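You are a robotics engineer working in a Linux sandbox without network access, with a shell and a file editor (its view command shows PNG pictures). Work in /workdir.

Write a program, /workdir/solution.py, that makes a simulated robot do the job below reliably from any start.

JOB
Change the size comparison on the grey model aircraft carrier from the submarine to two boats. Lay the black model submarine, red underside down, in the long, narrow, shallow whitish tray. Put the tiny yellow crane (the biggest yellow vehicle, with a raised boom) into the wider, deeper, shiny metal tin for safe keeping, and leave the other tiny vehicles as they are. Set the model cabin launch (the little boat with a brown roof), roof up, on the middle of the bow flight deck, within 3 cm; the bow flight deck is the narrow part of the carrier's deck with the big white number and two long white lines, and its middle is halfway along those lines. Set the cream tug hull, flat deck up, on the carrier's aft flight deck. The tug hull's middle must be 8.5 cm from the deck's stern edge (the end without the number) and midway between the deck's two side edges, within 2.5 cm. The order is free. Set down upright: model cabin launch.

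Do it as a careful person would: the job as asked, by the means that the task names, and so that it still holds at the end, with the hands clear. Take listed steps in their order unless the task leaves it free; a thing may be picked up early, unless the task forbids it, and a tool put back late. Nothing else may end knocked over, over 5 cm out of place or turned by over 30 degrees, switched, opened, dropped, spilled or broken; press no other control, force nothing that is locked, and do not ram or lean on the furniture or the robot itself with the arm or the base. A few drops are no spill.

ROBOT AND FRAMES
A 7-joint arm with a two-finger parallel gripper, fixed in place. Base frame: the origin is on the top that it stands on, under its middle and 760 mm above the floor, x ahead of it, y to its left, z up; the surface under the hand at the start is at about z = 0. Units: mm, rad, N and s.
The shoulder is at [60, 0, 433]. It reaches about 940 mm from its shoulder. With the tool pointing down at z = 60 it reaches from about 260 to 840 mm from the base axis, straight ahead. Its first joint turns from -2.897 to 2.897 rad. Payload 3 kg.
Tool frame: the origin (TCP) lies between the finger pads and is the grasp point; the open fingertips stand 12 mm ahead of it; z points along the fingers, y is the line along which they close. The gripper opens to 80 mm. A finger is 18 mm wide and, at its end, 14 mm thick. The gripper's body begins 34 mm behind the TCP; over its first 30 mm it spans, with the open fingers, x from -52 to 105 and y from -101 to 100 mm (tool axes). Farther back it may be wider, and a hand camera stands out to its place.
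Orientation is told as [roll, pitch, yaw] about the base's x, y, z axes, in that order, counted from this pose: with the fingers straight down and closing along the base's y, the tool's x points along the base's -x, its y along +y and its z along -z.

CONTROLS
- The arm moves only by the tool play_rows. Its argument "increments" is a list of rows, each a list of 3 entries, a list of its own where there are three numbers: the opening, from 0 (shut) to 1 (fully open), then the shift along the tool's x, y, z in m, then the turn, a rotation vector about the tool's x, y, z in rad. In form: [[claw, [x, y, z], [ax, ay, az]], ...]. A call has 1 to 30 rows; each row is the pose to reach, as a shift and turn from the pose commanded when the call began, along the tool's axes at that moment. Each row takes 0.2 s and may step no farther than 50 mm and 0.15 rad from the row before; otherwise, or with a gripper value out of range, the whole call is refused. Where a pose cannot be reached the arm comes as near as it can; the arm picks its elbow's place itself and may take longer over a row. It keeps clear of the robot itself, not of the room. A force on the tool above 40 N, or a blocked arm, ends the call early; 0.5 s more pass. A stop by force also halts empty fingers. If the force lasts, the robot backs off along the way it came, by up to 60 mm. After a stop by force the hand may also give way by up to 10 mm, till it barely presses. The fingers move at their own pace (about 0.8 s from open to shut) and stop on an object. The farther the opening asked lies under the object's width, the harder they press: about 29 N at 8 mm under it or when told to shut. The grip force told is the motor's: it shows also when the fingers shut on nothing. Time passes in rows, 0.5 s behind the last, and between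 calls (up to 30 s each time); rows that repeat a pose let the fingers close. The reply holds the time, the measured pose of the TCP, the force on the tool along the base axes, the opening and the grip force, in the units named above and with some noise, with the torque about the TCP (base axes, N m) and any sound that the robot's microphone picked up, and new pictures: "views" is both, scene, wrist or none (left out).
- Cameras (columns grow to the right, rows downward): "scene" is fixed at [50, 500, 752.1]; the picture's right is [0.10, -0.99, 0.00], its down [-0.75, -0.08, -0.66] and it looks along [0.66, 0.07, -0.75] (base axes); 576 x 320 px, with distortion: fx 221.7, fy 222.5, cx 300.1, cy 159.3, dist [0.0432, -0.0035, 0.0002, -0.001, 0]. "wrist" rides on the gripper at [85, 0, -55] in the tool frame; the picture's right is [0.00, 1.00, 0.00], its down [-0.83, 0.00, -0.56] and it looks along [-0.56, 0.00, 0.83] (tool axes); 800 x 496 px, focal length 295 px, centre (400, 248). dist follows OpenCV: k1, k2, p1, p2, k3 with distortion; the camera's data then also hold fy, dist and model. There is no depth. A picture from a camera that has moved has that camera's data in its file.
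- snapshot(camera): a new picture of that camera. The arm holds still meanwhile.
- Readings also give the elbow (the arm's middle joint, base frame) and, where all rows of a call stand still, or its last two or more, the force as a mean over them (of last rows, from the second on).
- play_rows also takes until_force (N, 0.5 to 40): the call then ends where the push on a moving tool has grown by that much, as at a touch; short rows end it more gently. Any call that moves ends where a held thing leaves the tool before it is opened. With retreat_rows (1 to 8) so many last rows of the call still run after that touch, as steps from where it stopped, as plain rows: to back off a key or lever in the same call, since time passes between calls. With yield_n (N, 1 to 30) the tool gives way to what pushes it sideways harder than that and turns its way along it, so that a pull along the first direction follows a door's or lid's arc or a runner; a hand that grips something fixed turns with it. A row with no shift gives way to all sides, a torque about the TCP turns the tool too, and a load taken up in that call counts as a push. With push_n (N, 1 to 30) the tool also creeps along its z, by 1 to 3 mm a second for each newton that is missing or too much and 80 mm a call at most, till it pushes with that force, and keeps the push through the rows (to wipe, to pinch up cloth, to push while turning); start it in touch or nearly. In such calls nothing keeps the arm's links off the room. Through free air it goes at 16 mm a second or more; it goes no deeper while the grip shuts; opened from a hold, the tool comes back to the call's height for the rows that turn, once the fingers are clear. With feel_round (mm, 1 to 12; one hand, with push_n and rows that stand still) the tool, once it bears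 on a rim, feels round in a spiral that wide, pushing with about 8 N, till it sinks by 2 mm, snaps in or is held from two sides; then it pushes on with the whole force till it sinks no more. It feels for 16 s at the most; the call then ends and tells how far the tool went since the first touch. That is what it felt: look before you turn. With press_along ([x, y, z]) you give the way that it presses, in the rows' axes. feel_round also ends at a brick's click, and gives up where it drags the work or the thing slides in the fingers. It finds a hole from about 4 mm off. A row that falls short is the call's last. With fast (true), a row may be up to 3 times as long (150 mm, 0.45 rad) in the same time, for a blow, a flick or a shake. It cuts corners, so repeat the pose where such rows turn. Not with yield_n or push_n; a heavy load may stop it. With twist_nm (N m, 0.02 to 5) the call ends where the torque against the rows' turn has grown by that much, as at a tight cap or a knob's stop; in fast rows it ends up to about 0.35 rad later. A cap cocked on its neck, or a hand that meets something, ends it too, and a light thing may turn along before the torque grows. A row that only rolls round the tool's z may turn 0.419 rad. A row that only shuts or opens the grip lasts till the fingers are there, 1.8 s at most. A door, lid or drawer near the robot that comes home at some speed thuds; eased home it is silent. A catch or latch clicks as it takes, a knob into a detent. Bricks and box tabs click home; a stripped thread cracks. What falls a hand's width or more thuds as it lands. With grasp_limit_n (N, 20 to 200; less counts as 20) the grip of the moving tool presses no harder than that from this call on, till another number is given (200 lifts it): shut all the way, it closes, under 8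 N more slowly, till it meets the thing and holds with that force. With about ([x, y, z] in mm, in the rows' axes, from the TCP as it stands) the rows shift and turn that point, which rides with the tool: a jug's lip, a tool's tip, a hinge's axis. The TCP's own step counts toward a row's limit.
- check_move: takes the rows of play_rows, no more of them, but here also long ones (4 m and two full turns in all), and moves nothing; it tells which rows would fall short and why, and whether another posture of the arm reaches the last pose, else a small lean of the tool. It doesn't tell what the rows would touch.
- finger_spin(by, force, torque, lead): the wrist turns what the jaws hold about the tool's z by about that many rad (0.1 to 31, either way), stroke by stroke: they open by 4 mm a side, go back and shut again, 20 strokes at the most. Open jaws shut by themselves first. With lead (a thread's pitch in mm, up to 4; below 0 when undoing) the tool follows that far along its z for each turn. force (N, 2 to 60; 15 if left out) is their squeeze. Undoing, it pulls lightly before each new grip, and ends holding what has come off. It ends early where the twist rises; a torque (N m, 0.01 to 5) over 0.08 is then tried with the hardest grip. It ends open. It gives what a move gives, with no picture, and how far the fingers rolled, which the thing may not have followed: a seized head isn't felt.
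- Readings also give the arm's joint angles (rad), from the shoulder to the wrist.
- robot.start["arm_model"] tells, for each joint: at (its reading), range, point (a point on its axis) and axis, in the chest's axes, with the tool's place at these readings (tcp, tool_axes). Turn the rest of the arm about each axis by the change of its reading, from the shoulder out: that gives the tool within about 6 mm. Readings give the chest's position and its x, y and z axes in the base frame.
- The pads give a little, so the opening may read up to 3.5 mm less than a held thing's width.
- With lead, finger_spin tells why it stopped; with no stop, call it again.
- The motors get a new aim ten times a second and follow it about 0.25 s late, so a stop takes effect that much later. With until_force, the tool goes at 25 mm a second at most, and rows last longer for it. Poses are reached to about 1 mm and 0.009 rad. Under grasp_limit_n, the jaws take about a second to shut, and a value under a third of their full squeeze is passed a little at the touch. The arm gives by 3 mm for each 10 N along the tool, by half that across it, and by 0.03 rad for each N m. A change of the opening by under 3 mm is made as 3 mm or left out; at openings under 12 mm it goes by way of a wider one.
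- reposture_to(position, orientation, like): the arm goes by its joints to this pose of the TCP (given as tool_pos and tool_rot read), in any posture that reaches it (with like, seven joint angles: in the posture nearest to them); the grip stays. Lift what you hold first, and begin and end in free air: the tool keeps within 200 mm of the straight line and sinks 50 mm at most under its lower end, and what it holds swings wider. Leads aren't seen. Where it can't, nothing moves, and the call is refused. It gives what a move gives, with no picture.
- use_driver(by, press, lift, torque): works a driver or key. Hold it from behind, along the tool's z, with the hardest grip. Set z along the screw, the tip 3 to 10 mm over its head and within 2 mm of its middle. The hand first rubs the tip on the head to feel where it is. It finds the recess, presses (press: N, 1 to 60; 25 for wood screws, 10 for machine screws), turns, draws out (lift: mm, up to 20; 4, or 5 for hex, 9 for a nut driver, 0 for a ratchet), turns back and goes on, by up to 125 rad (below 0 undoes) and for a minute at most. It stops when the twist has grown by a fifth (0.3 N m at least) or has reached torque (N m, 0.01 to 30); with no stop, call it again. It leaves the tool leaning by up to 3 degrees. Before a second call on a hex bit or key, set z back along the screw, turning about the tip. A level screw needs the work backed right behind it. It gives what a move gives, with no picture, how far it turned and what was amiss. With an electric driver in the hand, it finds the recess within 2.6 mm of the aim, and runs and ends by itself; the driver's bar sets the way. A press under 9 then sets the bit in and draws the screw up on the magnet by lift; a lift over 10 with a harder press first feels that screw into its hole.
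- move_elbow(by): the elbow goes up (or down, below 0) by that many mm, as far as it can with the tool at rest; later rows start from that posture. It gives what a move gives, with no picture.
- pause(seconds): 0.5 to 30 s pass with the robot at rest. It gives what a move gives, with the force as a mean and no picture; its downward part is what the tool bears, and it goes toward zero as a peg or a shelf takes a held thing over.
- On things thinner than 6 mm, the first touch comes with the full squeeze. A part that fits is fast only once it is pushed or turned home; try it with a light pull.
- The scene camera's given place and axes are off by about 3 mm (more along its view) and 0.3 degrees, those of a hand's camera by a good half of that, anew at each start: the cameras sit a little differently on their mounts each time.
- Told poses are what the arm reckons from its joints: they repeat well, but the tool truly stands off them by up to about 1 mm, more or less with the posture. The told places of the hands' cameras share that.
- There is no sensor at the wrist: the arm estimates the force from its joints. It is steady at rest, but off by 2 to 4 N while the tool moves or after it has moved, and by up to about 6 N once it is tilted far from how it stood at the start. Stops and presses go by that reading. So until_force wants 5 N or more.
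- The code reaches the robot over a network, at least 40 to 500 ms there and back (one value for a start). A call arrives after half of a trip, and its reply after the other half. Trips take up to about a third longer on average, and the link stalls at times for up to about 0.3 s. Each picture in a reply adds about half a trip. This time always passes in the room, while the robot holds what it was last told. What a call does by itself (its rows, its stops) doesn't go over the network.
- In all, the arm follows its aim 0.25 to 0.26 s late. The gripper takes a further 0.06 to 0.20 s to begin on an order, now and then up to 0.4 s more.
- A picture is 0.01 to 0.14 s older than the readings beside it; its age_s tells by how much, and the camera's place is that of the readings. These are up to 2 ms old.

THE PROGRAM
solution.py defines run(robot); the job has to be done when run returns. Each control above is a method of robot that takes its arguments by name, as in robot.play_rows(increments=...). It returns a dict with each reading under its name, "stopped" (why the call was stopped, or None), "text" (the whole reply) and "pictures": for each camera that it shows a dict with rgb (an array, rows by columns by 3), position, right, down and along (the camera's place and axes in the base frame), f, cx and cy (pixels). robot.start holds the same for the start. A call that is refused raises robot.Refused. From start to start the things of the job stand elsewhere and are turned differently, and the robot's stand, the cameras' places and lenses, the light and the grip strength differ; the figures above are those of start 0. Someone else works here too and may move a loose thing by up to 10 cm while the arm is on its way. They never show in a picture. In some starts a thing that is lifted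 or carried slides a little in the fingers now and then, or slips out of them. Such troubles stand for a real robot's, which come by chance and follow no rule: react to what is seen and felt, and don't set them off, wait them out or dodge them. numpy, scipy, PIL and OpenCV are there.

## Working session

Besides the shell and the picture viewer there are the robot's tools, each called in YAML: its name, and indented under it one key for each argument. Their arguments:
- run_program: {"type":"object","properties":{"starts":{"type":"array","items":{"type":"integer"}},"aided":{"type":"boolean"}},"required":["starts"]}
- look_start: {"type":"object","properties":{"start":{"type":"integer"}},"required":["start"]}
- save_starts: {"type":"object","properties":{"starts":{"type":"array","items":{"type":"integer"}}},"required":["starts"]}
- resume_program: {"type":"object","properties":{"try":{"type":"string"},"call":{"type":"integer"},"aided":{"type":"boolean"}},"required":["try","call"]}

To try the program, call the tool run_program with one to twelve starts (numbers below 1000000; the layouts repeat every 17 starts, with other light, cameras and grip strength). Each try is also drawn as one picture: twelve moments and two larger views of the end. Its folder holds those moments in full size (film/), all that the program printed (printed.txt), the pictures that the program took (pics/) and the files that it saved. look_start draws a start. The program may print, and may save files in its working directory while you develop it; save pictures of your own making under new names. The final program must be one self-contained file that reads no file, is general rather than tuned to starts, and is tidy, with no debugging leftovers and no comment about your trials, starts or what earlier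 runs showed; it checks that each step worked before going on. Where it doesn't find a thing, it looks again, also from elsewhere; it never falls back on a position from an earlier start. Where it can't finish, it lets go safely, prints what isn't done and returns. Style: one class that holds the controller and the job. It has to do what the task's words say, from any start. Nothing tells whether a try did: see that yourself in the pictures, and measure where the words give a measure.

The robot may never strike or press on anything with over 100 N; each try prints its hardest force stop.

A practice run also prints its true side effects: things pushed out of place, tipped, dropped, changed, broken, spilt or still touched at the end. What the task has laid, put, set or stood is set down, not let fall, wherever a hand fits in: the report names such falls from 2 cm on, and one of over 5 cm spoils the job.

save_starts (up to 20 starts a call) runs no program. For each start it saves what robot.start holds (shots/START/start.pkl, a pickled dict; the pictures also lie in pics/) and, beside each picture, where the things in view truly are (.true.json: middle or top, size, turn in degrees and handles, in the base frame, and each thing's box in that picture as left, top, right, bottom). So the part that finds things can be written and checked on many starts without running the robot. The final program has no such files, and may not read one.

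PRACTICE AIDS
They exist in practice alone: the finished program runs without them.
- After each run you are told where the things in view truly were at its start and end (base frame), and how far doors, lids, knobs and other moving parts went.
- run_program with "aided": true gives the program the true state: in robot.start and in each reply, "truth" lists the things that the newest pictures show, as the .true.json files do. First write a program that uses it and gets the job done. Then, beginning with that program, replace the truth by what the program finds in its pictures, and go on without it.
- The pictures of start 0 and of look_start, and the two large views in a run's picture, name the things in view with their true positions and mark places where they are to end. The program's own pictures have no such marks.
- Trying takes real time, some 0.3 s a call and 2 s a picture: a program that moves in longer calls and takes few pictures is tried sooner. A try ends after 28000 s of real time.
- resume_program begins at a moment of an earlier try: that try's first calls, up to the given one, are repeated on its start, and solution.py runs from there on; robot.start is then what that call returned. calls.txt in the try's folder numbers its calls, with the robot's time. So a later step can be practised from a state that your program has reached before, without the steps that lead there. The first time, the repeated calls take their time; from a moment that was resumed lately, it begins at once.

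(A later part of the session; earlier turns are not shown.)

```bash
cd /workdir/dev; sed -n 1,420p final.py
```

```text
"""Changes the size comparison on a model aircraft carrier.

The submarine goes into the tray, the crane into the tin, the launch onto the bow deck and the tug hull onto the aft
deck. All things are found in the wrist camera's pictures, by models of their outlines and colours.

Units are mm, rad and N. A thing's place is [x, y, z of its underside, heading]; the carrier's z is that of its deck.
A tool pose is [x, y, z, roll, pitch, heading].
"""
from collections import namedtuple
from itertools import product
from types import SimpleNamespace

import cv2
import numpy as np
from numpy.linalg import norm
from scipy.ndimage import maximum_filter
from scipy.spatial.transform import Rotation


def wrap(angle):
    return (angle + np.pi) % (2 * np.pi) - np.pi


def turn_z(angle):
    c, s = np.cos(angle), np.sin(angle)
    return np.array([[c, -s, 0], [s, c, 0], [0, 0, 1.0]])


def placed(place, points):
    """Points given in a thing's own frame, in the base frame."""
    return np.asarray(points, float) @ turn_z(place[3]).T + place[:3]


def within(place, point):
    """A point of the base frame, in a thing's own frame."""
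    return (point[:3] - place[:3]) @ turn_z(place[3])


def attitude(pose):
    """The tool's axes, as columns."""
    return Rotation.from_euler('xyz', pose[3:]).as_matrix() * [-1, 1, -1]


def box(x0, x1, y0, y1, z0, z1):
    return np.array([[x, y, z] for x in (x0, x1) for y in (y0, y1) for z in (z0, z1)], float)


def skin(boxes, step):
    """Points all over the faces of boxes."""
    points = []
    for b in boxes:
        ticks = [np.linspace(lo, hi, int(np.ceil((hi - lo) / step)) + 1) for lo, hi in zip(b[0::2], b[1::2])]
        grid = np.stack(np.meshgrid(*ticks), -1).reshape(-1, 3)
        points.append(grid[((grid == b[0::2]) | (grid == b[1::2])).any(1)])
    return np.vstack(points)


def rim(half_length, half_width, radius, z):
    return np.array([[sx * (half_length - radius + radius * np.cos(a)), sy * (half_width - radius + radius * np.sin(a)), z]
                     for sx in (1, -1) for sy in (1, -1) for a in np.radians([0, 30, 60, 90])])


def open_box(x, y, top):
    """The floor and four walls of a tray or a tin, as solids."""
    return [(-x, x, -y, y, FLOOR_Z), (-x, x, -y, WALL - y, top), (-x, x, y - WALL, y, top),
            (-x, WALL - x, -y, y, top), (x - WALL, x, -y, y, top)]


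def stripe(x0, y0, x1, y1, width):
    side = np.array([y0 - y1, x1 - x0, 0]) / np.hypot(x1 - x0, y1 - y0) * width / 2
    return np.array([end + sign * side for end in ([x0, y0, 0], [x1, y1, 0]) for sign in (1, -1)])


TARGETS = {'submarine': 'tray', 'crane': 'tin', 'launch': 'carrier', 'tug': 'carrier'}
UP = np.array([0, 0, 1.0, 0, 0, 0])

# The hand, in tool axes.
HAND = skin([(-21, 21, -101, 101, -60, -34), (-32, 32, -104, 104, -100, -60), (-53, -20, -17, 17, -78, -41),
             (68, 107, -15, 15, -80, -40), (30, 85, -7, 7, -105, -60), (-50, 50, -50, 50, -250, -100)], 6)
FINGER = skin([(-9, 9, 0, 14, -8, 12), (-10, 10, 4, 20, -20, -8), (-11, 11, 4, 27, -34, -20)], 3)
FINGER_SHADES = [box(-9, 10, -1, 16, -8, 13), np.vstack([box(-9, 10, 8, 17, -7, -6), box(-11, 12, 3, 29, -40, -22)])]
FINGER_SEAMS = [np.linspace((9, 49.45, 10), (9, 49.7, -4), 14), np.linspace((7, 48, -5.7), (-7, 48, -5.7), 14)]
FINGERTIP = 12.0
CAMERA_AT = np.array([85.0, 0.0, -55.0])
CAMERA_AXES = np.array([[0.0, 1.0, 0.0], [-0.827, 0.0, -0.562], [-0.562, 0.0, 0.827]])
CAMERA_PLUMB = 0.597  # the tool's pitch at which the camera looks straight down

# The things, each in its own frame with x toward the bow.
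DECK_Z, FLOOR_Z, CLUTTER_Z = 82.0, 4.0, 32.0  # flight deck; inside of tray and tin; odds and ends on the bench
WALL = 4.0  # of tray and tin
DECK = np.float32([(x, y, 0) for x, y in [
    (-279, 30), (-276, -28), (-250, -36), (-240, -43), (-200, -52), (-157, -54), (-155, -77), (103, -85), (148, -49),
    (285, -37), (285, -5), (267, -1), (120, 18), (106, 60), (58, 62), (18, 52), (-208, 52), (-213, 35), (-243, 30)]])
DECK_LINES = [(102, 5.4, 229, 3.3, 3.8), (104, -41, 245, -30.1, 3.8), (-253, -12.2, -125, -13, 3.2),
              (-125, -13, 104, 28.9, 3.4), (-242, -18.7, -125, -21.7, 3.2), (-125, -21.3, 107, 23.5, 3.4),
              (-268, 0, -126, 1.3, 3), (-126, 1.3, 100, 46, 3), (-118, 21, 55, 49.4, 3.2),
              (-122, 26.6, -50, 38.3, 3.2), (-98, 48, -45, 44.3, 3), (-277.5, 30, -275, -27, 3)]
DECK_PATCHES = np.array([(-124, -31), (-143, 32)])  # yellow paint, not vehicles
DECK_GOALS = {'launch': np.array([173.0, -16.0, 0]),  # halfway along the two bow lines
              'tug': np.array([-276.0 + 85, -1.0, 0])}  # 85 mm from the stern edge, midway between the sides
HULL_RADIUS = 8.8
HULL_SECTIONS = [(-68, 1), (-59, 3.2), (-49, 6), (-41, 7.8), (-32, 8.8), (55, 8.8), (63, 7.5), (70, 4.8), (75, 0.5)]
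HULL = np.array([[[x, r * np.cos(a), HULL_RADIUS + r * np.sin(a)] for x, r in HULL_SECTIONS]
                 for a in np.radians(np.arange(0, 361, 15))])  # lengthwise lines: over the back, then under the keel
TUG_EDGE = np.array([[x, side * y, z] for side in (1, -1) for x, y, z in [
    (-51, 5, 14), (-46, 9, 14), (-40, 13.5, 14), (-32, 16.8, 14), (-22, 18, 14), (20, 18, 14), (30, 16.8, 15),
    (40, 12.3, 17), (47, 6, 19), (50.5, 0, 20),
    (-50, 5, 0), (-45, 9.5, 0), (-38, 13, 0), (-22, 16, 0), (20, 16, 0), (35, 10, 0), (44, 1, 0)]])

# Room that things take up: boxes as (x from, x to, y from, y to, top).
SOLIDS = {
    'stand': [(-240, 143, -135, 222, 100)],
    'carrier': [(-275, 305, -125, 100, -52), (-283, 287, -88, 66, 0), (-110, 62, 60, 90, 0), (-94, -49, -68, -37, 38),
                (-94, -54, -60, -38, 52), (-100, -37, -55, -49, 56), (-84, -50, -55, -49, 72), (-74, -61, -57, -47, 88),
                (-70, -64, -70, -34, 80), (116, 128, -82, -71, 35), (-196, -184, -54, -43, 17)],
    'vehicle': [(-5, 14, -5, 5, 13)],
    'submarine': [(-75, 75, -9, 9, 18), (-64, -55, -12, 12, 22), (30, 49, -4, 4, 34)],
    'crane': [(-9, 10, -4, 4, 21)],
    'launch': [(-31, 31, -10, 10, 12), (-12, 12, -8, 8, 22), (-7, 7, -2, 2, 31)],
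    'tug': [(-50, 50, -18, 18, 20)],
    'tray': open_box(90, 28, 14),
    'tin': open_box(65, 45, 28),
}

# Tints are weights of the logarithms of red, green and blue.
TINTS = {'bright': (1 / 3, 1 / 3, 1 / 3), 'dark': (0, -0.5, -0.5), 'blue': (-1, 0, 1), 'brown': (1, -1, 0),
         'red': (1, -1.5, 0.5), 'yellow': (0.3, 0.7, -1)}
OUTLINES = {
    'deck': [('blue', DECK)],
    'carrier': [('bright', stripe(*line)) for line in DECK_LINES],
    'tray': [('bright', rim(90, 28, 7, 14))],
    'tin': [('dark', rim(64, 44, 9, 28))],
    'tug': [('bright', TUG_EDGE)],
    'launch': [('brown', box(-12, 12, -7.5, 7.5, 22, 22))],
    'submarine': [('dark', np.vstack(HULL)), ('red', box(-63, -56, -12, 12, HULL_RADIUS, HULL_RADIUS))],
}
PAINT = {
    'submarine': [('dark', np.vstack(HULL[:13])), ('red', np.vstack(HULL[12:])),
                  ('red', box(-62, -57, 4, 11, 8.3, 9.3)), ('red', box(-62, -57, -11, -4, 8.3, 9.3)),
                  ('dark', box(30, 43, -1.8, 1.8, 17.6, 25)), ('bright', box(30.5, 41, -0.8, 0.8, 25, 34))],
    'crane': [('yellow', box(-7, 7, -3, 3, 1, 5)), ('yellow', box(-9.5, -3, -2.4, 2.4, 4, 9)),
              ('yellow', box(1, 6, -2, 2, 5, 13)),
              ('yellow', np.vstack([box(3.5, 7, -1.6, 1.6, 13, 13), box(7.5, 9.5, -1.4, 1.4, 20, 20)]))],
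}

# How to look for a thing: from how far, with what grain of the search, and the least scores that count as
# having found it anew and as having seen it again where it was.
Sight = namedtuple('Sight', 'distance grain found seen')
SIGHTS = {'carrier': Sight(300, 7, 0.6, 0.6), 'tray': Sight(240, 2, 0.6, 0.55), 'tin': Sight(240, 2, 0.59, 0.55),
          'submarine': Sight(210, 2, 0.37, 0.3), 'crane': Sight(190, 0.7, 0.62, 0.36),
          'launch': Sight(220, 1.8, 0.66, 0.45), 'tug': Sight(230, 2.5, 0.66, 0.48)}
WORTH_A_LOOK = 0.6  # from this share of the latter score on, a place is looked at more closely

# Guesses to start a fit from, as (along, across, turn): for a thing seen before, and more for one sought anew.
SIDEWAYS, BOTH_WAYS = [(0, 0, 0), (0, 4, 0), (0, -4, 0)], [(0, 0, 0), (0, 0, np.pi)]
NUDGES = {'carrier': SIDEWAYS, 'tray': SIDEWAYS, 'tin': SIDEWAYS + [(4, 0, 0), (-4, 0, 0)],
          'submarine': [(0, 0, 0)], 'crane': BOTH_WAYS, 'launch': [(0, 0, 0)], 'tug': BOTH_WAYS}
WIDER_NUDGES = {
    'carrier': [(0, side, turn) for side in (-8, -3, 3, 8) for turn in (-0.02, 0, 0.02)],
    'submarine': [(0, 60 * turn, turn) for turn in (-0.16, -0.1, -0.05, 0.05, 0.1, 0.16)] + [
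        (along, side, flip) for along, side in ((-12, 0), (12, 0), (0, -5), (0, 5), (0, -10), (0, 10))
        for flip in (0, np.pi)],
    'crane': [(0, 0, turn) for turn in np.radians([60, 120, 240, 300])],
}

# Ways to take a thing: where along it, turned by how much, the fingertips' height, the opening, and how unwelcome.
Grip = namedtuple('Grip', 'along turn tip opening cost')
GRIPS = {
    'submarine': [Grip(along, 0, tip, opening, cost + extra)
                  for tip, opening, extra in ((4.5, 34, 0), (4.5, 26, 14), (7.5, 34, 36))
                  for along, cost in ((6, 0), (-16, 6), (18, 6), (-26, 16), (-36, 30))],
    'crane': [Grip(-1, turn, tip, 19 * abs(np.sin(turn)) + 7 * abs(np.cos(turn)) + slack,
                   4 * abs(turn) + 18 * abs(np.sin(2 * turn)) + extra)
              for turn in np.radians(np.arange(-75, 91, 15))
              for tip, slack, extra in ((2.5, 16, 0), (2.5, 7, 14), (8, 7, 40))],
    'launch': [Grip(0, 0, 2.5, 36, 0), Grip(0, 0, 2.5, 29, 8), Grip(-10, 0, 2.5, 29, 16), Grip(10, 0, 2.5, 29, 16),
               Grip(0, np.pi / 2, 15.5, 34, 60)],
    'tug': [Grip(along, 0, 2.5, opening, cost + extra) for opening, extra in ((54, 0), (45, 10))
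            for along, cost in ((0, 0), (-14, 6), (12, 6))],
}
WIDTHS = {'submarine': (13, 21), 'crane': (2, 23), 'launch': (14, 26), 'tug': (30, 39)}
ASKEW, ON_ITS_SIDE = np.radians([12, 58])  # the submarine's roll: to put right in the tray; to put right before
FINGER_ROOM = 24.0  # what a finger needs beside a thing
PITCHES = np.radians([0, 10, -10, 18, -18, 25, -25, 30, 35, 40, 45, 50])


class CarrierJob:
    """Controls the arm and does the job. RuntimeError tells of a step to try anew, LookupError of a thing not found."""

    def __init__(self, robot):
        self.robot = robot
        self.state = robot.start
        model, chest = robot.start['arm_model'], np.array(robot.start['chest position'])
        self.joints_at, self.joint_range = np.array(model['at']), np.array(model['range'])
        self.joint_points, self.joint_axes = np.array(model['point']) + chest, np.array(model['axis'])
        self.tool_at = np.array(model['tcp']) + chest
        self.tool_axes = Rotation.from_matrix(np.array(model['tool_axes']).T).as_matrix()
        self.centre = self.joint_points[1, :2]
        self.opening = 80.0
        self.camera_offset = np.zeros(3)
        self.overview = []
        self.view = None
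        self.places = {'stand': np.zeros(4)}
        self.vehicles = []
        self.submarine_roll = 0.0
        self.load = None
        self.blocked_grips = set()
        self.missed = set()
        self.pushed = set()
        self.staged = None

    # ------------------------------------------------------------------------------------------ the arm's reach

    def azimuth(self, point):
        return np.arctan2(point[1] - self.centre[1], point[0] - self.centre[0])

    def pose(self, point, roll, pitch, heading):
        """A tool pose with its heading counted within the wrist's range, so that turns go the possible way round."""
        middle = self.azimuth(point) + np.pi / 4
        return np.r_[point[:3], roll, pitch, middle + wrap(heading - middle)]

    def here(self):
        return self.pose(self.state['tool_pos'], *self.state['tool_rot'])

    def forward(self, joints):
        """The tool's position and axes, and the joints' points and axes, at these joint angles."""
        turn, shift, points, axes = np.eye(3), np.zeros(3), [], []
        turns = Rotation.from_rotvec(self.joint_axes * (joints - self.joints_at)[:, None]).as_matrix()
        for point, axis, own in zip(self.joint_points, self.joint_axes, turns):
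            points.append(turn @ point + shift)
            axes.append(turn @ axis)
            shift, turn = shift + turn @ (point - own @ point), turn @ own
        return turn @ self.tool_at + shift, turn @ self.tool_axes, np.array(points), np.array(axes)

    def posture(self, pose, swivel=0.0):
        """Joint angles that reach a pose with the elbow up, or None."""
        azimuth, wanted, moving = self.azimuth(pose), attitude(pose), [0, 1, 3, 4, 5, 6]
        joints = np.array([azimuth - 0.6 * swivel, 0.6, swivel, 1.8, 0, 0.7, azimuth - pose[5]])
        for _ in range(25):
            tool, turn, points, axes = self.forward(joints)
            error = np.r_[pose[:3] - tool, 300 * Rotation.from_matrix(wanted @ turn.T).as_rotvec()]
            if norm(error) < 1:
                return joints
            slope = np.vstack([np.cross(axes, tool - points).T, 300 * axes.T])[:, moving]
            step = np.linalg.solve(slope.T @ slope + 60 * np.eye(6), slope.T @ error)
            joints[moving] += step * min(1, 0.4 / np.abs(step).max())
        return None

    def strain(self, pose):
        """A cost that grows as a pose brings the joints near their limits; infinite where it is out of reach."""
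        least = np.inf
        for swivel in (0.0, 0.7, -0.7):
            joints = self.posture(pose, swivel)
            if joints is not None:
                room = np.minimum(joints - self.joint_range[:, 0], self.joint_range[:, 1] - joints)
                room[3:5] = min(room[3] + 0.15, joints[3] - 0.72), 1.5 - abs(joints[4])
                if room.min() > 0:
                    least = min(least, 150 * np.sum(np.maximum(0.3 - room, 0) ** 1.5) + 6 * abs(swivel))
            if least < 8 or (joints is None and norm(pose[:2] - self.centre) > 600):
                break
        return least

    # ------------------------------------------------------------------------------------------ the room

    def relief(self, margin, without=(), ground=0.0):
        """A height map of the known things, each grown by a margin, in cells of 2 mm."""
        things = [(name, place) for name, place in self.places.items() if name not in without]
        things += [('vehicle', place) for place in self.vehicles]
        solids = [(place[2] + solid[4], place, solid) for name, place in things for solid in SOLIDS[name]]
        relief = np.full((1100, 1100), ground, np.float32)
        for top, place, (x0, x1, y0, y1, _) in sorted(solids, key=lambda solid: solid[0]):
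            corners = placed(place, box(x0 - margin, x1 + margin, y0 - margin, y1 + margin, 0, 0)[[0, 2, 6, 4]])
            cv2.fillConvexPoly(relief, np.int32(np.round((corners[:, :2] + 1100) * 8)), float(max(top, ground)), shift=4)
        return relief

    @staticmethod
    def heights(relief, points):
        cells = np.clip(np.round((points[:, :2] + 1100) / 2).astype(int), 0, 1099)
        return relief[cells[:, 1], cells[:, 0]]

    def clearance(self, relief, pose, points):
        """How far the tool may sink from a pose until one of these points of it meets the relief."""
        points = points @ attitude(pose).T + pose[:3]
        return np.min(points[:, 2] - self.heights(relief, points))

    @staticmethod
    def fingers(opening):
        one = FINGER + [0, opening / 2, 0]
        return np.vstack([one, one * [1, -1, 1]])

    def covers(self, name, point):
        """Whether a point lies over the base of a known thing."""
        if name not in self.places:
            return False
        x, y, _ = within(self.places[name], point)
        x0, x1, y0, y1, _ = SOLIDS[name][0]
        return x0 < x < x1 and y0 < y < y1

    def support(self, point):
        """The height of the deck, the bench or a floor at a point; not a number on the carrier's plinth."""
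        if self.covers('carrier', point):
            on_deck = cv2.pointPolygonTest(DECK[:, :2].copy(), within(self.places['carrier'], point)[:2].tolist(), True)
            return DECK_Z if on_deck > -3 else np.nan
        return FLOOR_Z if self.covers('tray', point) or self.covers('tin', point) else 0.0

    def perch(self, name):
        """The height at which a thing's middle rests, given that it may lie across a wall of the tray or the tin."""
        relief, place = self.relief(0, set(self.places) - {'tray', 'tin'}), self.places[name]
        aft, fore = (np.linspace(0.02, 0.8, 40) * end for end in SOLIDS[name][0][:2])
        aft_z, fore_z = (self.heights(relief, placed(place, np.outer(along, [1, 0, 0]))) for along in (aft, fore))
        return np.max((np.outer(aft_z, fore) - np.outer(aft, fore_z)) / (fore - aft[:, None]))

    def sweep(self, corners):
        """Close poses from corner to corner, in arcs round the arm's base."""
        polar = np.array([np.r_[self.azimuth(pose), norm(pose[:2] - self.centre), pose[2:]] for pose in corners])
        legs = np.diff(corners, axis=0)
        along = np.r_[0, np.cumsum(np.maximum(norm(legs[:, :2], axis=1) / 10, norm(legs[:, 3:], axis=1) / 0.06) + 1e-6)]
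        at = np.linspace(0, along[-1], int(along[-1]) + 2)
        path = np.stack([np.interp(at, along, column) for column in polar.T], 1)
        path[:, :2] = self.centre + path[:, 1:2] * np.c_[np.cos(path[:, 0]), np.sin(path[:, 0])]
        return path

    def drawn_in(self, pose, lean):
        """A pose moved to the arm's easy reach, with a share of its lean."""
        out = pose[:2] - self.centre
        return np.r_[self.centre + out * np.clip(norm(out), 470, 600) / norm(out), pose[2], pose[3:5] * lean, pose[5]]

    def route(self, start, end, load):
        """A way between two poses that is easy on the joints and keeps just clear above all things."""
        relief = self.relief(12, [load.name] if load else [], CLUTTER_Z)
        fingers = self.fingers(max(self.opening, self.state['gripper_width'], 36))
        points = np.vstack([HAND, fingers] + (load.parts if load else []))
        ways = []
        for extra, lean in ((0, None), (4, 1), (10, 0)):
            between = [] if lean is None else [self.drawn_in(start, lean), self.drawn_in(end, lean)]
            path = self.sweep([start] + between + [end])
            z = path[:, 2]
            z += [max((12 if load else 25) - self.clearance(relief, pose, points), 0) for pose in path]
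            i = 0
            while i < len(z) - 1:  # stretch the heights taut over their peaks
                j = i + 1 + np.argmax((z[i + 1:] - z[i]) / np.arange(1, len(z) - i))
                z[i:j + 1] = np.linspace(z[i], z[j], j - i + 1)
                i = j
            ways.append((extra + max([min(self.strain(pose), 100) for pose in path[3:-2:4]], default=0), path))
            if ways[-1][0] < 10:
                break
        return [start, *min(ways, key=lambda way: way[0])[1], end]

    # ------------------------------------------------------------------------------------------ motion

    @staticmethod
    def paced(corners, step):
        """One pose for each row along the corners, with a half step at both ends."""
        legs = np.diff(corners, axis=0)
        along = np.r_[0, np.cumsum(np.maximum(norm(legs[:, :3], axis=1) / step, norm(legs[:, 3:], axis=1) / 0.105) + 1e-9)]
        count = int(np.ceil(along[-1]))
        at = np.r_[np.arange(count) + 0.5, count] * along[-1] / count
        return list(np.stack([np.interp(at, along, column) for column in np.transpose(corners)], 1))

    def rows(self, poses):
        now = self.here()
        axes, rows, turn = attitude(now), [], np.zeros(3)
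        for pose in poses:
            short_way = Rotation.from_matrix(axes.T @ attitude(pose)).as_rotvec()
            long_way = short_way * (1 - 2 * np.pi / max(norm(short_way), 1e-6))
            turn = long_way if norm(long_way - turn) < norm(short_way - turn) - 1 else short_way
            rows.append([self.opening / 80, ((pose[:3] - now[:3]) @ axes / 1000).tolist(), turn.tolist()])
        return rows

    def in_reach(self, poses):
        some = np.unique(np.linspace(0, len(poses) - 1, 30).round().astype(int))
        return 'every row is in reach' in self.robot.check_move(increments=self.rows([poses[i] for i in some]))['text']

    def arrived(self, pose):
        off = self.here() - pose
        return norm(off[:3]) < 8 and np.abs(wrap(off[3:])).max() < 0.06

    def play(self, poses, **options):
        """Goes through the poses; tells whether it came to the last one without a stop."""
        for first in range(0, len(poses), 26):
            part = poses[first:first + 26]
            self.state = self.robot.play_rows(increments=self.rows(part), **options)
            if self.load and not self.holds():
                name, self.load = self.load.name, None
                self.places[name] = np.r_[self.here()[:2], np.nan_to_num(self.support(self.here())), self.places[name][3]]
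                raise RuntimeError('it slipped out of the fingers')
            if self.state['stopped'] or not self.arrived(part[-1]):
                return False
        return True

    def holds(self):
        return WIDTHS[self.load.name][0] / 2 < self.state['gripper_width'] and 'left the tool' not in str(self.state['stopped'])

    def shift(self, pose, step, **options):
        return self.play(self.paced([self.here(), pose], step), **options)

    def lower(self, pose, step):
        """Goes down to a pose until it touches something; gives the height left over."""
        for _ in range(2):  # the arm's own estimate of the force can feign a touch, but hardly twice
            if self.shift(pose, step, until_force=6.5) or self.here()[2] - pose[2] < 1.5:
                break
        return self.here()[2] - pose[2]

    def rise(self, height):
        return self.shift(self.here() + height * UP, 12)

    def travel(self, pose):
        if self.play(self.paced(self.route(self.here(), pose, self.load), 30 if self.load else 42)):
            return
        if not self.state['stopped'] and not self.load:
            self.unwind(pose)
        if not self.arrived(pose):
            raise RuntimeError('the arm did not get there')

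    def unwind(self, pose):
        """Comes to a pose by way of a change of posture, made high above all things."""
        self.rise(max(330 - self.here()[2], 0))
        above = pose + max(330 - pose[2], 0) * UP
        joints = self.posture(above)
        if joints is not None and self.here()[2] > 280:
```

```bash
cd /workdir/dev; sed -n 420,800p final.py
```

```text
        if joints is not None and self.here()[2] > 280:
            self.state = self.robot.reposture_to(position=above[:3].tolist(), orientation=wrap(above[3:]).tolist(),
                                                 like=joints.tolist())
            self.play(self.paced(self.route(self.here(), pose, None), 42))

    def set_opening(self, opening, **options):
        self.opening = min(opening, 80.0)
        self.state = self.robot.play_rows(increments=[[self.opening / 80, [0, 0, 0], [0, 0, 0]]] * 2, **options)

    # ------------------------------------------------------------------------------------------ pictures

    def snapshot(self):
        """A new view from the wrist camera: log colours, the camera's place, and the pixels that the hand leaves free."""
        picture = self.robot.snapshot(camera='wrist')['pictures']['wrist']
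        axes = np.array([picture['right'], picture['down'], picture['along']], float)
        view = SimpleNamespace(log=cv2.GaussianBlur(np.log(np.float32(picture['rgb']) + 25), (0, 0), 0.7),
                               eye=np.array(picture['position']) + axes.T @ CAMERA_AXES @ self.camera_offset,
                               axes=axes, f=picture['f'], middle=np.array([picture['cx'], picture['cy']]) - 0.5)
        free = np.zeros(view.log.shape[:2], np.uint8)
        free[2:-22, 2:-2] = 1
        shades = [(shade + [0, self.state['gripper_width'] / 2, 0]) * [1, side, 1]
                  for shade in FINGER_SHADES for side in (1, -1)]
        for shade in shades + (self.load.parts if self.load else []):
            pixels = self.project(self.from_tool(view, self.camera_offset), shade)
            cv2.fillConvexPoly(free, cv2.convexHull(np.int32(pixels.round())), 0)
        view.free = cv2.erode(free, np.ones((5, 5), np.uint8))
        self.view = view
        return view

    @staticmethod
    def from_tool(view, offset):
        """The same view in the tool's frame."""
        return SimpleNamespace(**{**vars(view), 'eye': CAMERA_AT + offset, 'axes': CAMERA_AXES})

    @staticmethod
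    def project(view, points):
        rays = (points - view.eye) @ view.axes.T
        return rays[..., :2] / np.maximum(rays[..., 2:], 1.0) * view.f + view.middle

    @staticmethod
    def sample(image, pixels):
        values = cv2.remap(image, np.float32(pixels).reshape(-1, *pixels.shape[-2:]), None, cv2.INTER_LINEAR)
        return values.reshape(pixels.shape[:-1] + image.shape[2:])

    def rectified(self, view, low, shape, grain, z):
        """The view's log colours and free pixels as seen from straight above, on the level z."""
        ys, xs = np.mgrid[:shape[0], :shape[1]] * grain
        pixels = np.float32(self.project(view, np.stack([xs + low[0], ys + low[1], np.full(shape, z)], -1)))
        log = cv2.GaussianBlur(view.log, (0, 0), max(0.5 * grain * view.f / max(view.eye[2] - z, 50), 0.3))
        free = cv2.remap(view.free, pixels, None, cv2.INTER_NEAREST)
        return cv2.remap(log, pixels, None, cv2.INTER_LINEAR), cv2.erode(free, np.ones((3, 3), np.uint8))

    def edges_near(self, view, pixels, normals, tints, reach):
        """How far along each normal the likeliest edge of that tint lies, and its strength from 0 to 1."""
        steps = np.arange(-reach - 1, reach + 1.01, 0.5)
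        profile = self.sample(view.log, pixels[:, None] + steps[:, None] * normals[:, None])
        drop = np.einsum('nsc,nc->ns', profile[:, :-2] - profile[:, 2:], tints)
        peak = (drop[:, 1:-1] >= drop[:, :-2]) & (drop[:, 1:-1] >= drop[:, 2:])
        merit = peak * np.sqrt(np.maximum(drop[:, 1:-1], 0)) * np.exp(-0.5 * (steps[2:-2] / reach) ** 2)
        best = merit.argmax(1) + 1
        before, top, after = (drop[np.arange(len(best)), best + k] for k in (-1, 0, 1))
        between = np.clip(0.5 * (before - after) / np.minimum(before - 2 * top + after, -1e-6), -0.5, 0.5)
        return steps[best + 1] + 0.5 * between, (merit.max(1) > 0) * top ** 2 / (top ** 2 + 0.025 ** 2)

    @staticmethod
    def robust_step(slope, gaps, strength, reach):
        """The change of the unknowns that closes most of the gaps to the edges."""
        step = np.zeros(slope.shape[1])
        for scale in (1, 0.6, 0.35, 0.3):
            weight = strength / (1 + ((gaps - slope @ step) / (scale * reach)) ** 2) ** 2
            step = np.linalg.solve(slope.T @ (slope * weight[:, None]) + 0.02 * np.eye(len(step)), slope.T @ (weight * gaps))
        return step

    def camera_offset_in(self, views):
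        """How far the camera sits off its told place, from the seams of the fully open fingers."""
        view = SimpleNamespace(**{**vars(views[0]), 'log': np.mean([view.log for view in views], 0)})
        points = np.vstack([seam * [1, side, 1] for seam in FINGER_SEAMS for side in (1, -1)])
        told = self.from_tool(view, 0)
        pixels = self.project(told, points)
        runs = (pixels[13::14] - pixels[::14]) * [[1], [-1], [1], [-1]]
        normals = np.repeat(runs[:, ::-1] * [1, -1] / norm(runs, axis=1)[:, None], 14, 0)
        offsets = np.mgrid[-8:8.1:0.5, -5:5.1:0.5, -9:9.1:0.5].reshape(3, -1).T
        pixels = self.project(told, points - offsets[:, None])
        pad, metal = (self.sample(view.log.mean(2), pixels + side * normals) for side in (-2, 2))
        offset = offsets[np.tanh((metal - pad) / 0.6).reshape(-1, 4, 14).mean(2).min(1).argmax()]
        for reach in (3, 2):
            pixels = self.project(told, points - offset)
            gaps, strength = self.edges_near(view, pixels, normals, np.tile(TINTS['dark'], (len(points), 1)), reach)
            slope = np.stack([((self.project(told, points - offset - nudge) - pixels) * normals).sum(1) * 10
                              for nudge in 0.1 * np.eye(3)], 1)
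            offset = offset + self.robust_step(slope, gaps, strength, reach)
        return offset

    # ------------------------------------------------------------------------------------------ models in pictures

    def outline(self, parts, place, view, gap):
        """Points along the parts' outlines in a view, with their outward normals in pixels and their tints."""
        found = []
        for tint, corners in parts:
            pixels = np.float32(self.project(view, placed(place, corners)))
            order = np.arange(len(DECK)) if corners is DECK else cv2.convexHull(pixels, returnPoints=False)[:, 0]
            if cv2.contourArea(pixels[order], oriented=True) < 0:
                order = order[::-1]
            order = np.r_[order, order[0]]
            runs = np.diff(pixels[order], axis=0)
            lengths = norm(runs, axis=1) + 1e-6
            along = np.r_[0, np.cumsum(lengths)]
            count = int(np.clip(along[-1] / gap, 12, 400))
            at = (np.arange(count) + 0.5) * along[-1] / count
            side = np.searchsorted(along, at) - 1
            points = np.stack([np.interp(at, along, column) for column in corners[order].T], 1)
            found.append(np.c_[points, runs[side, ::-1] * [1, -1] / lengths[side, None], np.tile(TINTS[tint], (count, 1))])
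        return np.split(np.vstack(found), [3, 5], axis=1)

    def fit_outline(self, parts, place, view, reaches):
        """Moves an outline onto the edges in a view; gives its place and the share of it that lies on edges."""
        nudges = np.array([[1, 0, 0, 0], [0, 1, 0, 0], [0, 0, 0, 0.02]])
        for reach in reaches:
            points, normals, tints = self.outline(parts, place, view, 3)
            zoom = np.clip(200 / norm(placed(place, points) - view.eye, axis=1, keepdims=True), 1, 3)
            pixels = self.project(view, placed(place, points))
            slope = np.stack([((self.project(view, placed(place + 0.1 * nudge, points)) - pixels) * normals).sum(1)
                              for nudge in nudges], 1) * 10 / zoom
            gaps, strength = self.edges_near(view, pixels, normals * zoom, tints, reach)
            seen = self.sample(view.free, pixels)
            step = self.robust_step(slope, gaps, strength * seen, reach)
            place = place + step @ nudges
        on_edge = strength * seen * np.exp(-0.5 * ((gaps - slope @ step) / 0.8) ** 2)
        return place, on_edge.sum() / max(seen.sum(), min(0.6 * len(seen), 150))

    def template(self, name):
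        """Points of a thing, the evidence wanted at each as a complex number, and how often that turns in one turn."""
        if name == 'submarine':
            body = skin([(-40, 24, -6, 6, 9, 9), (52, 66, -5, 5, 9, 9)], 4)  # without the bright masts
            planes = box(-61, -58, -7, 7, 9, 9)
            return np.vstack([body, planes]), np.repeat([0.6 / len(body), 0.4j / len(planes)], [len(body), len(planes)]), 0
        above = SimpleNamespace(eye=np.array([0, 0, 1e5]), axes=np.diag([1, 1, -1]), f=1e5 / SIGHTS[name].grain, middle=0)
        points, normals, _ = self.outline(OUTLINES['deck' if name == 'carrier' else name], np.zeros(4), above, 1)
        spin = 2 if name in ('tray', 'tin') else 1
        return points, (normals @ [1, 1j]) ** spin / len(points), spin

    @staticmethod
    def evidence(name, log):
        """What each pixel tells for a template: darkness and redness for the submarine, else the edges' direction."""
        if name == 'submarine':
            contrast = log - cv2.medianBlur(np.uint8(log * 44), 31) / np.float32(44)
            red = cv2.dilate(contrast @ np.float32(TINTS['red']), np.ones((3, 3)))
            return np.tanh(contrast @ np.float32(TINTS['dark']) / 0.4) + 1j * np.tanh(red / 0.3)
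        dy, dx = np.gradient(cv2.GaussianBlur(log, (0, 0), 0.7), axis=(0, 1))
        if name in ('tray', 'tin'):  # squaring doubles the angle, so that the side of an edge doesn't count
            edges = np.mean((dx + 1j * dy) ** 2, 2)
            return edges / (np.abs(edges) + 0.04 ** 2)
        edges = -(dx + 1j * dy) @ np.float32(TINTS[OUTLINES['deck' if name == 'carrier' else name][0][0]])
        return edges / np.hypot(np.abs(edges), 0.04)

    def rough_places(self, name, views, low, high, z):
        """Places on the level z where the views bear out a thing's template, as (score, place) with the best first."""
        grain, (points, wanted, spin) = SIGHTS[name].grain, self.template(name)
        shape = tuple(np.ceil((high - low) / grain).astype(int)[::-1])
        field, seen = np.zeros(shape, np.complex64), np.zeros(shape, np.float32)
        for view in views:
            log, free = self.rectified(view, low, shape, grain, z + np.median(points[:, 2]))
            field += free * self.evidence(name, log)
            seen += free
        field /= np.maximum(seen, 1)
        radius = int(norm(points[:, :2], axis=1).max() / grain) + 2
        span = np.pi if name in ('tray', 'tin', 'launch') else 2 * np.pi
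        best, headings = np.zeros(shape, np.float32), np.zeros(shape)
        for heading in np.linspace(0, span, int(span * radius / 2) + 4, endpoint=False):
            cells = np.round(points @ turn_z(heading).T / grain).astype(int) + radius
            kernel = np.zeros((2 * radius + 1,) * 2, np.complex64)
            np.add.at(kernel, (cells[:, 1], cells[:, 0]), wanted * np.exp(1j * spin * heading))
            score = sum(cv2.filter2D(part(field).copy(), -1, part(kernel).copy(), borderType=cv2.BORDER_CONSTANT)
                        for part in (np.real, np.imag))
            headings[score > best] = heading
            best = np.maximum(best, score)
        ys, xs = np.nonzero((best == maximum_filter(best, 7)) & (best > 0.25))
        return [(best[y, x], np.array([low[0] + x * grain, low[1] + y * grain, z, headings[y, x]]))
                for y, x in sorted(zip(ys, xs), key=lambda cell: -best[cell])]

    def yellow_spots(self, view, low, high, z):
        """Places of small yellow things on the level z."""
        grain = SIGHTS['crane'].grain
        log, free = self.rectified(view, low, tuple(((high - low) / grain).astype(int)[::-1]), grain, z + 6)
        yellow, brown = log @ np.float32(TINTS['yellow']), log @ np.float32(TINTS['brown'])
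        mask = cv2.morphologyEx(np.uint8((yellow > 0.4) & (brown < 0.3 * yellow) & (free > 0)), cv2.MORPH_OPEN, np.ones((5, 5)))
        _, _, stats, middles = cv2.connectedComponentsWithStats(mask)
        return [np.r_[low + middle * grain, z, 0] for middle, area in zip(middles[1:], stats[1:, 4] * grain ** 2)
                if 15 < area < 600]

    def paint_match(self, name, place, view):
        """A function of place and roll: the area in mm2 where the thing's colours match the view, net, and its share."""
        half = 75 if name == 'submarine' else 20
        corners = self.project(view, placed(place, box(-half, half, -26, 26, 0, 34)))
        low = np.floor(corners.min(0))
        size = np.int32(2 * np.clip(corners.max(0) - low, 4, 500)).tolist()
        log, free = (cv2.warpAffine(image, np.c_[2 * np.eye(2), -2 * low], size) for image in (view.log, view.free))
        if not free.any():
            return lambda *_: (0.0, 0.0)
        if name == 'crane':
            yellow = log @ np.float32(TINTS['yellow'])
            usual, most = np.percentile(yellow[free > 0], (50, 99))
            enough = np.clip(0.33 * (most - usual), 0.22, 0.45)  # glare makes all yellow paler
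            fits, least = {'yellow': np.tanh(2.2 * (yellow - usual - enough) / enough)}, [80]
        else:
            axis = placed(place, np.linspace((-30, 0, HULL_RADIUS), (25, 0, HULL_RADIUS), 20))
            hull = np.median(self.sample(view.log, self.project(view, axis)) @ TINTS['dark'])
            usual = np.median(view.log[::8, ::8] @ TINTS['dark'])
            red = log @ np.float32(TINTS['red'])
            red = np.tanh((red - np.median(red[free > 0]) - 0.15) / 0.07)
            dark = np.tanh((log @ np.float32(TINTS['dark']) - np.clip(hull - 0.45, usual + 0.15, usual + 0.3)) / 0.15)
            fits, least = {'red': red, 'dark': np.minimum(dark, -red), 'bright': np.minimum(-dark, 0.5)}, [20, 300]
        layers = np.stack([0 * free, *fits.values()]) * free
        pixel_area = (norm(view.eye - place[:3]) / view.f / 2) ** 2
        pivot = np.array([0, 0, HULL_RADIUS])

        def match(at, roll=0.0):
            turn = Rotation.from_euler('x', roll).as_matrix()
            parts = [(tint, placed(at, (points - pivot) @ turn.T + pivot)) for tint, points in PAINT[name]]
            label = np.zeros(free.shape, np.uint8)
            for tint, points in sorted(parts, key=lambda part: -norm(part[1].mean(0) - view.eye)):
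                hull_pixels = cv2.convexHull(np.int32(np.round((self.project(view, points) - low) * 32)))
                cv2.fillConvexPoly(label, hull_pixels, 1 + list(fits).index(tint), shift=4)
            ys, xs = np.nonzero(label)
            net, seen = (np.bincount(label[ys, xs], values, 3)[1:] * pixel_area
                         for values in (layers[label[ys, xs], ys, xs], free[ys, xs]))
            seen = np.maximum(seen[:len(least)], least)
            return net.sum(), np.average(net[:len(least)] / seen, weights=np.maximum(seen, seen[-1]))
        return match

    def fit_crane(self, place, view):
        """Shifts and turns the crane's model until it covers the most yellow."""
        match = self.paint_match('crane', place, view)
        best = match(place)
        for size in (1, 0.5, 0.25):
            for _ in range(8):
                tries = [place + sign * size * step for step in np.diag([2, 2, 0, 0.3])[[0, 1, 3]] for sign in (1, -1)]
                result, nearby = max(((match(at), at) for at in tries), key=lambda found: found[0])
                if result <= best:
                    break
                best, place = result, nearby
        return place, best[1]

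    def measure_roll(self, place, view, step):
        """The submarine's roll, from its sail and its red parts, and how well its colours match at that roll."""
        match = self.paint_match('submarine', place, view)
        (_, share), roll = max((match(place, roll), roll) for roll in np.radians(np.arange(-140, 141, step)))
        return roll - np.clip(0.2 * roll, -0.23, 0.23), share  # blur makes the red seem wider than it is

    def refine(self, name, place, view):
        """The best place for a thing near a guess, and its score from 0 to 1."""
        if name == 'crane':
            return self.fit_crane(place, view)
        place, score = self.fit_outline(OUTLINES[name], place, view, (6, 4, 3, 2, 2))
        if name == 'submarine':
            score *= np.clip(self.measure_roll(place, view, 20)[1] / 0.7, 0, 1)
        return place, score

    def best_fit(self, name, place, view, nudges):
        """The best fit from several nearby guesses, since lines and shadows lie close beside the true edges."""
        guesses = [np.r_[placed(place, [along, side, 0]), place[3] + turn] for along, side, turn in nudges]
        return max((self.refine(name, guess, view) for guess in guesses), key=lambda fit: fit[1])

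    def dullness(self, name, place, views):
        """For the tray, how much darker its floor would look at this place than the whitest things of an overview."""
        if name != 'tray' or len(views) == 1:
            return 0.0
        floor, gaps = placed(place, skin([(-80, 80, -20, 20, FLOOR_Z, FLOOR_Z)], 5)), []
        for view in views:
            pixels = self.project(view, floor)
            if self.sample(view.free, pixels).mean() > 0.7:
                gaps.append(np.percentile(view.log[::3, ::3, 2], 99) - np.percentile(self.sample(view.log, pixels)[:, 2], 85))
        return np.clip(np.median(gaps or [0.3]), 0, 0.3)

    def search(self, name, views, middle, half):
        """Places round a middle where a thing may be, as (score, place) with the best first."""
        size = np.abs(SOLIDS[name][0][:2]).max()
        low, high = middle[:2] - half - size, middle[:2] + half + size
        rough = []
        for z in {'carrier': [DECK_Z], 'tray': [0.0], 'tin': [0.0]}.get(name, [0.0, DECK_Z]):
            if name == 'crane':
                peaks = [(0, spot) for view in views for spot in self.yellow_spots(view, low, high, z)]
            else:
                peaks = self.rough_places(name, views, low, high, z)
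            peaks = [(score, place) for score, place in peaks if 150 < norm(place[:2] - self.centre) < 920]
            if name in TARGETS:
                peaks = [(score, np.r_[place[:2], self.support(place), place[3]]) for score, place in peaks
                         if abs(self.support(place) - z) <= FLOOR_Z]
            elif name != 'carrier':
                peaks = [(score, place) for score, place in peaks if not self.covers('carrier', place)]
                peaks = sorted(peaks[:60], key=lambda peak: self.dullness(name, peak[1], views) - peak[0])
            rough += peaks[:{'crane': 30, 'submarine': 3, 'carrier': 2}.get(name, 5)]
        found = []
        for rough_score, guess in rough:
            axis = placed(guess, np.linspace((-size, 0, 0), (size, 0, 0), 9))
            showing = [view for view in views if self.sample(view.free, self.project(view, axis)).mean() > 0.5]
            fits = []
            for view in sorted(showing, key=lambda view: norm(view.eye - guess[:3]))[:2]:
                start = self.fit_outline(OUTLINES['deck'], guess, view, (10, 6, 3, 2))[0] if name == 'carrier' else guess
                fits.append(self.best_fit(name, start, view, NUDGES[name] + WIDER_NUDGES.get(name, [])))
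            place, score = max(fits, key=lambda fit: fit[1], default=(guess, 0))
            found.append((score if name in ('crane', 'submarine', 'carrier') else (score + rough_score) / 2, place))
        return sorted(found, key=lambda match: self.dullness(name, match[1], views) - match[0])

    # ------------------------------------------------------------------------------------------ finding things

    def view_pose(self, point, distance, heading, pitch):
        """The pose that has a point in the middle of the picture, or else beside the load."""
        ray = ([0.35, -0.3, 1] if self.load else [0, 0, 1]) @ CAMERA_AXES
        return self.pose(point[:3] - attitude([0, 0, 0, 0, pitch, heading]) @ (CAMERA_AT + distance * ray), 0, pitch, heading)

    def go_and_look(self, pose):
        if not self.load:
            self.opening = 80.0
        self.travel(pose)
        if not self.load and self.state['gripper_width'] < 79:
            self.set_opening(80.0)
        return self.snapshot()

    def look_at(self, name, point, from_elsewhere):
        """A view of a place from as straight above as the arm allows, the carrier lying across the picture."""
        relief, now, options = self.relief(15, ground=CLUTTER_Z), self.here(), []
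        points = np.vstack([HAND, self.fingers(80)] + (self.load.parts if self.load else []))
        for turn in np.radians([-45, 0, 45, 90, 135, 180]):
            for pitch in (CAMERA_PLUMB, 0.4, 0.2, 0, -0.2):
                pose = self.view_pose(point, SIGHTS[name].distance, self.azimuth(point) + turn, pitch)
                pose[2] += max(25 - self.clearance(relief, pose, points), 0)
                swing = abs(pose[5] - now[5])
                cost = self.strain(pose) + 40 * (CAMERA_PLUMB - pitch) + 4 * swing + 60 * (from_elsewhere and swing < 0.7)
                options.append((cost + 30 * (name == 'carrier') * abs(np.cos(pose[5] - point[3])), pose))
        cost, pose = min(options, key=lambda option: option[0])
        if cost == np.inf:
            pose = self.view_pose(self.drawn_in(np.r_[point[:3], 0, 0, 0], 0), 400, self.azimuth(point), 0.2)
        return self.go_and_look(pose)

    def look_round(self, azimuths, turn):
        """Takes views of the whole bench from high above."""
        self.overview = []
        for azimuth in np.radians(azimuths):
            below = np.r_[self.centre + 540 * np.array([np.cos(azimuth), np.sin(azimuth)]), 0]
            self.overview.append(self.go_and_look(self.view_pose(below, 470, azimuth + turn, CAMERA_PLUMB)))

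    def search_overview(self, name):
        found = self.search(name, self.overview, np.array([480.0, 0]), np.array([400, 850]))
        found = [place for score, place in found if score >= WORTH_A_LOOK * SIGHTS[name].seen]
        return [place for i, place in enumerate(found) if all(norm(place[:2] - better[:2]) > 40 for better in found[:i])]

    def search_deck(self, name):
        found = self.search(name, [self.view], self.places['carrier'], 280)
        return [place for score, place in found if score >= WORTH_A_LOOK * SIGHTS[name].seen and place[2] == DECK_Z]

    def guesses(self, name):
        """Places to look at for a thing, and whether from a new side: where it was, on the deck, then anywhere."""
        if name in self.places:
            yield self.places[name], False
            yield self.places[name], True
        if self.load:
            return
        if name in TARGETS:
            self.locate('carrier')
            yield from ((place, False) for place in self.search_deck(name)[:1])
        yield from ((place, False) for place in self.search_overview(name)[:2])
        self.look_round((100, 65, 30, -5, -40), np.pi / 4)
        yield from ((place, True) for place in self.search_overview(name)[:3])

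    def locate(self, name):
        """Finds a thing and measures its place in a view that has it near the middle."""
        sight = SIGHTS[name]
        for guess, from_elsewhere in self.guesses(name):
            for again in (False, True):
                view = self.look_at(name, guess, from_elsewhere and not again)
                score, place = (self.search(name, [view], guess, 130) + [(0, guess)])[0]
                centred, guess = norm(place[:3] - guess[:3]) < 40, place
                if centred and score >= sight.found:
                    self.note(name, place)
                    return
                if centred or score < WORTH_A_LOOK * sight.seen:
                    break
        raise LookupError(f'the {name} is nowhere to be seen')

    def note(self, name, place):
```

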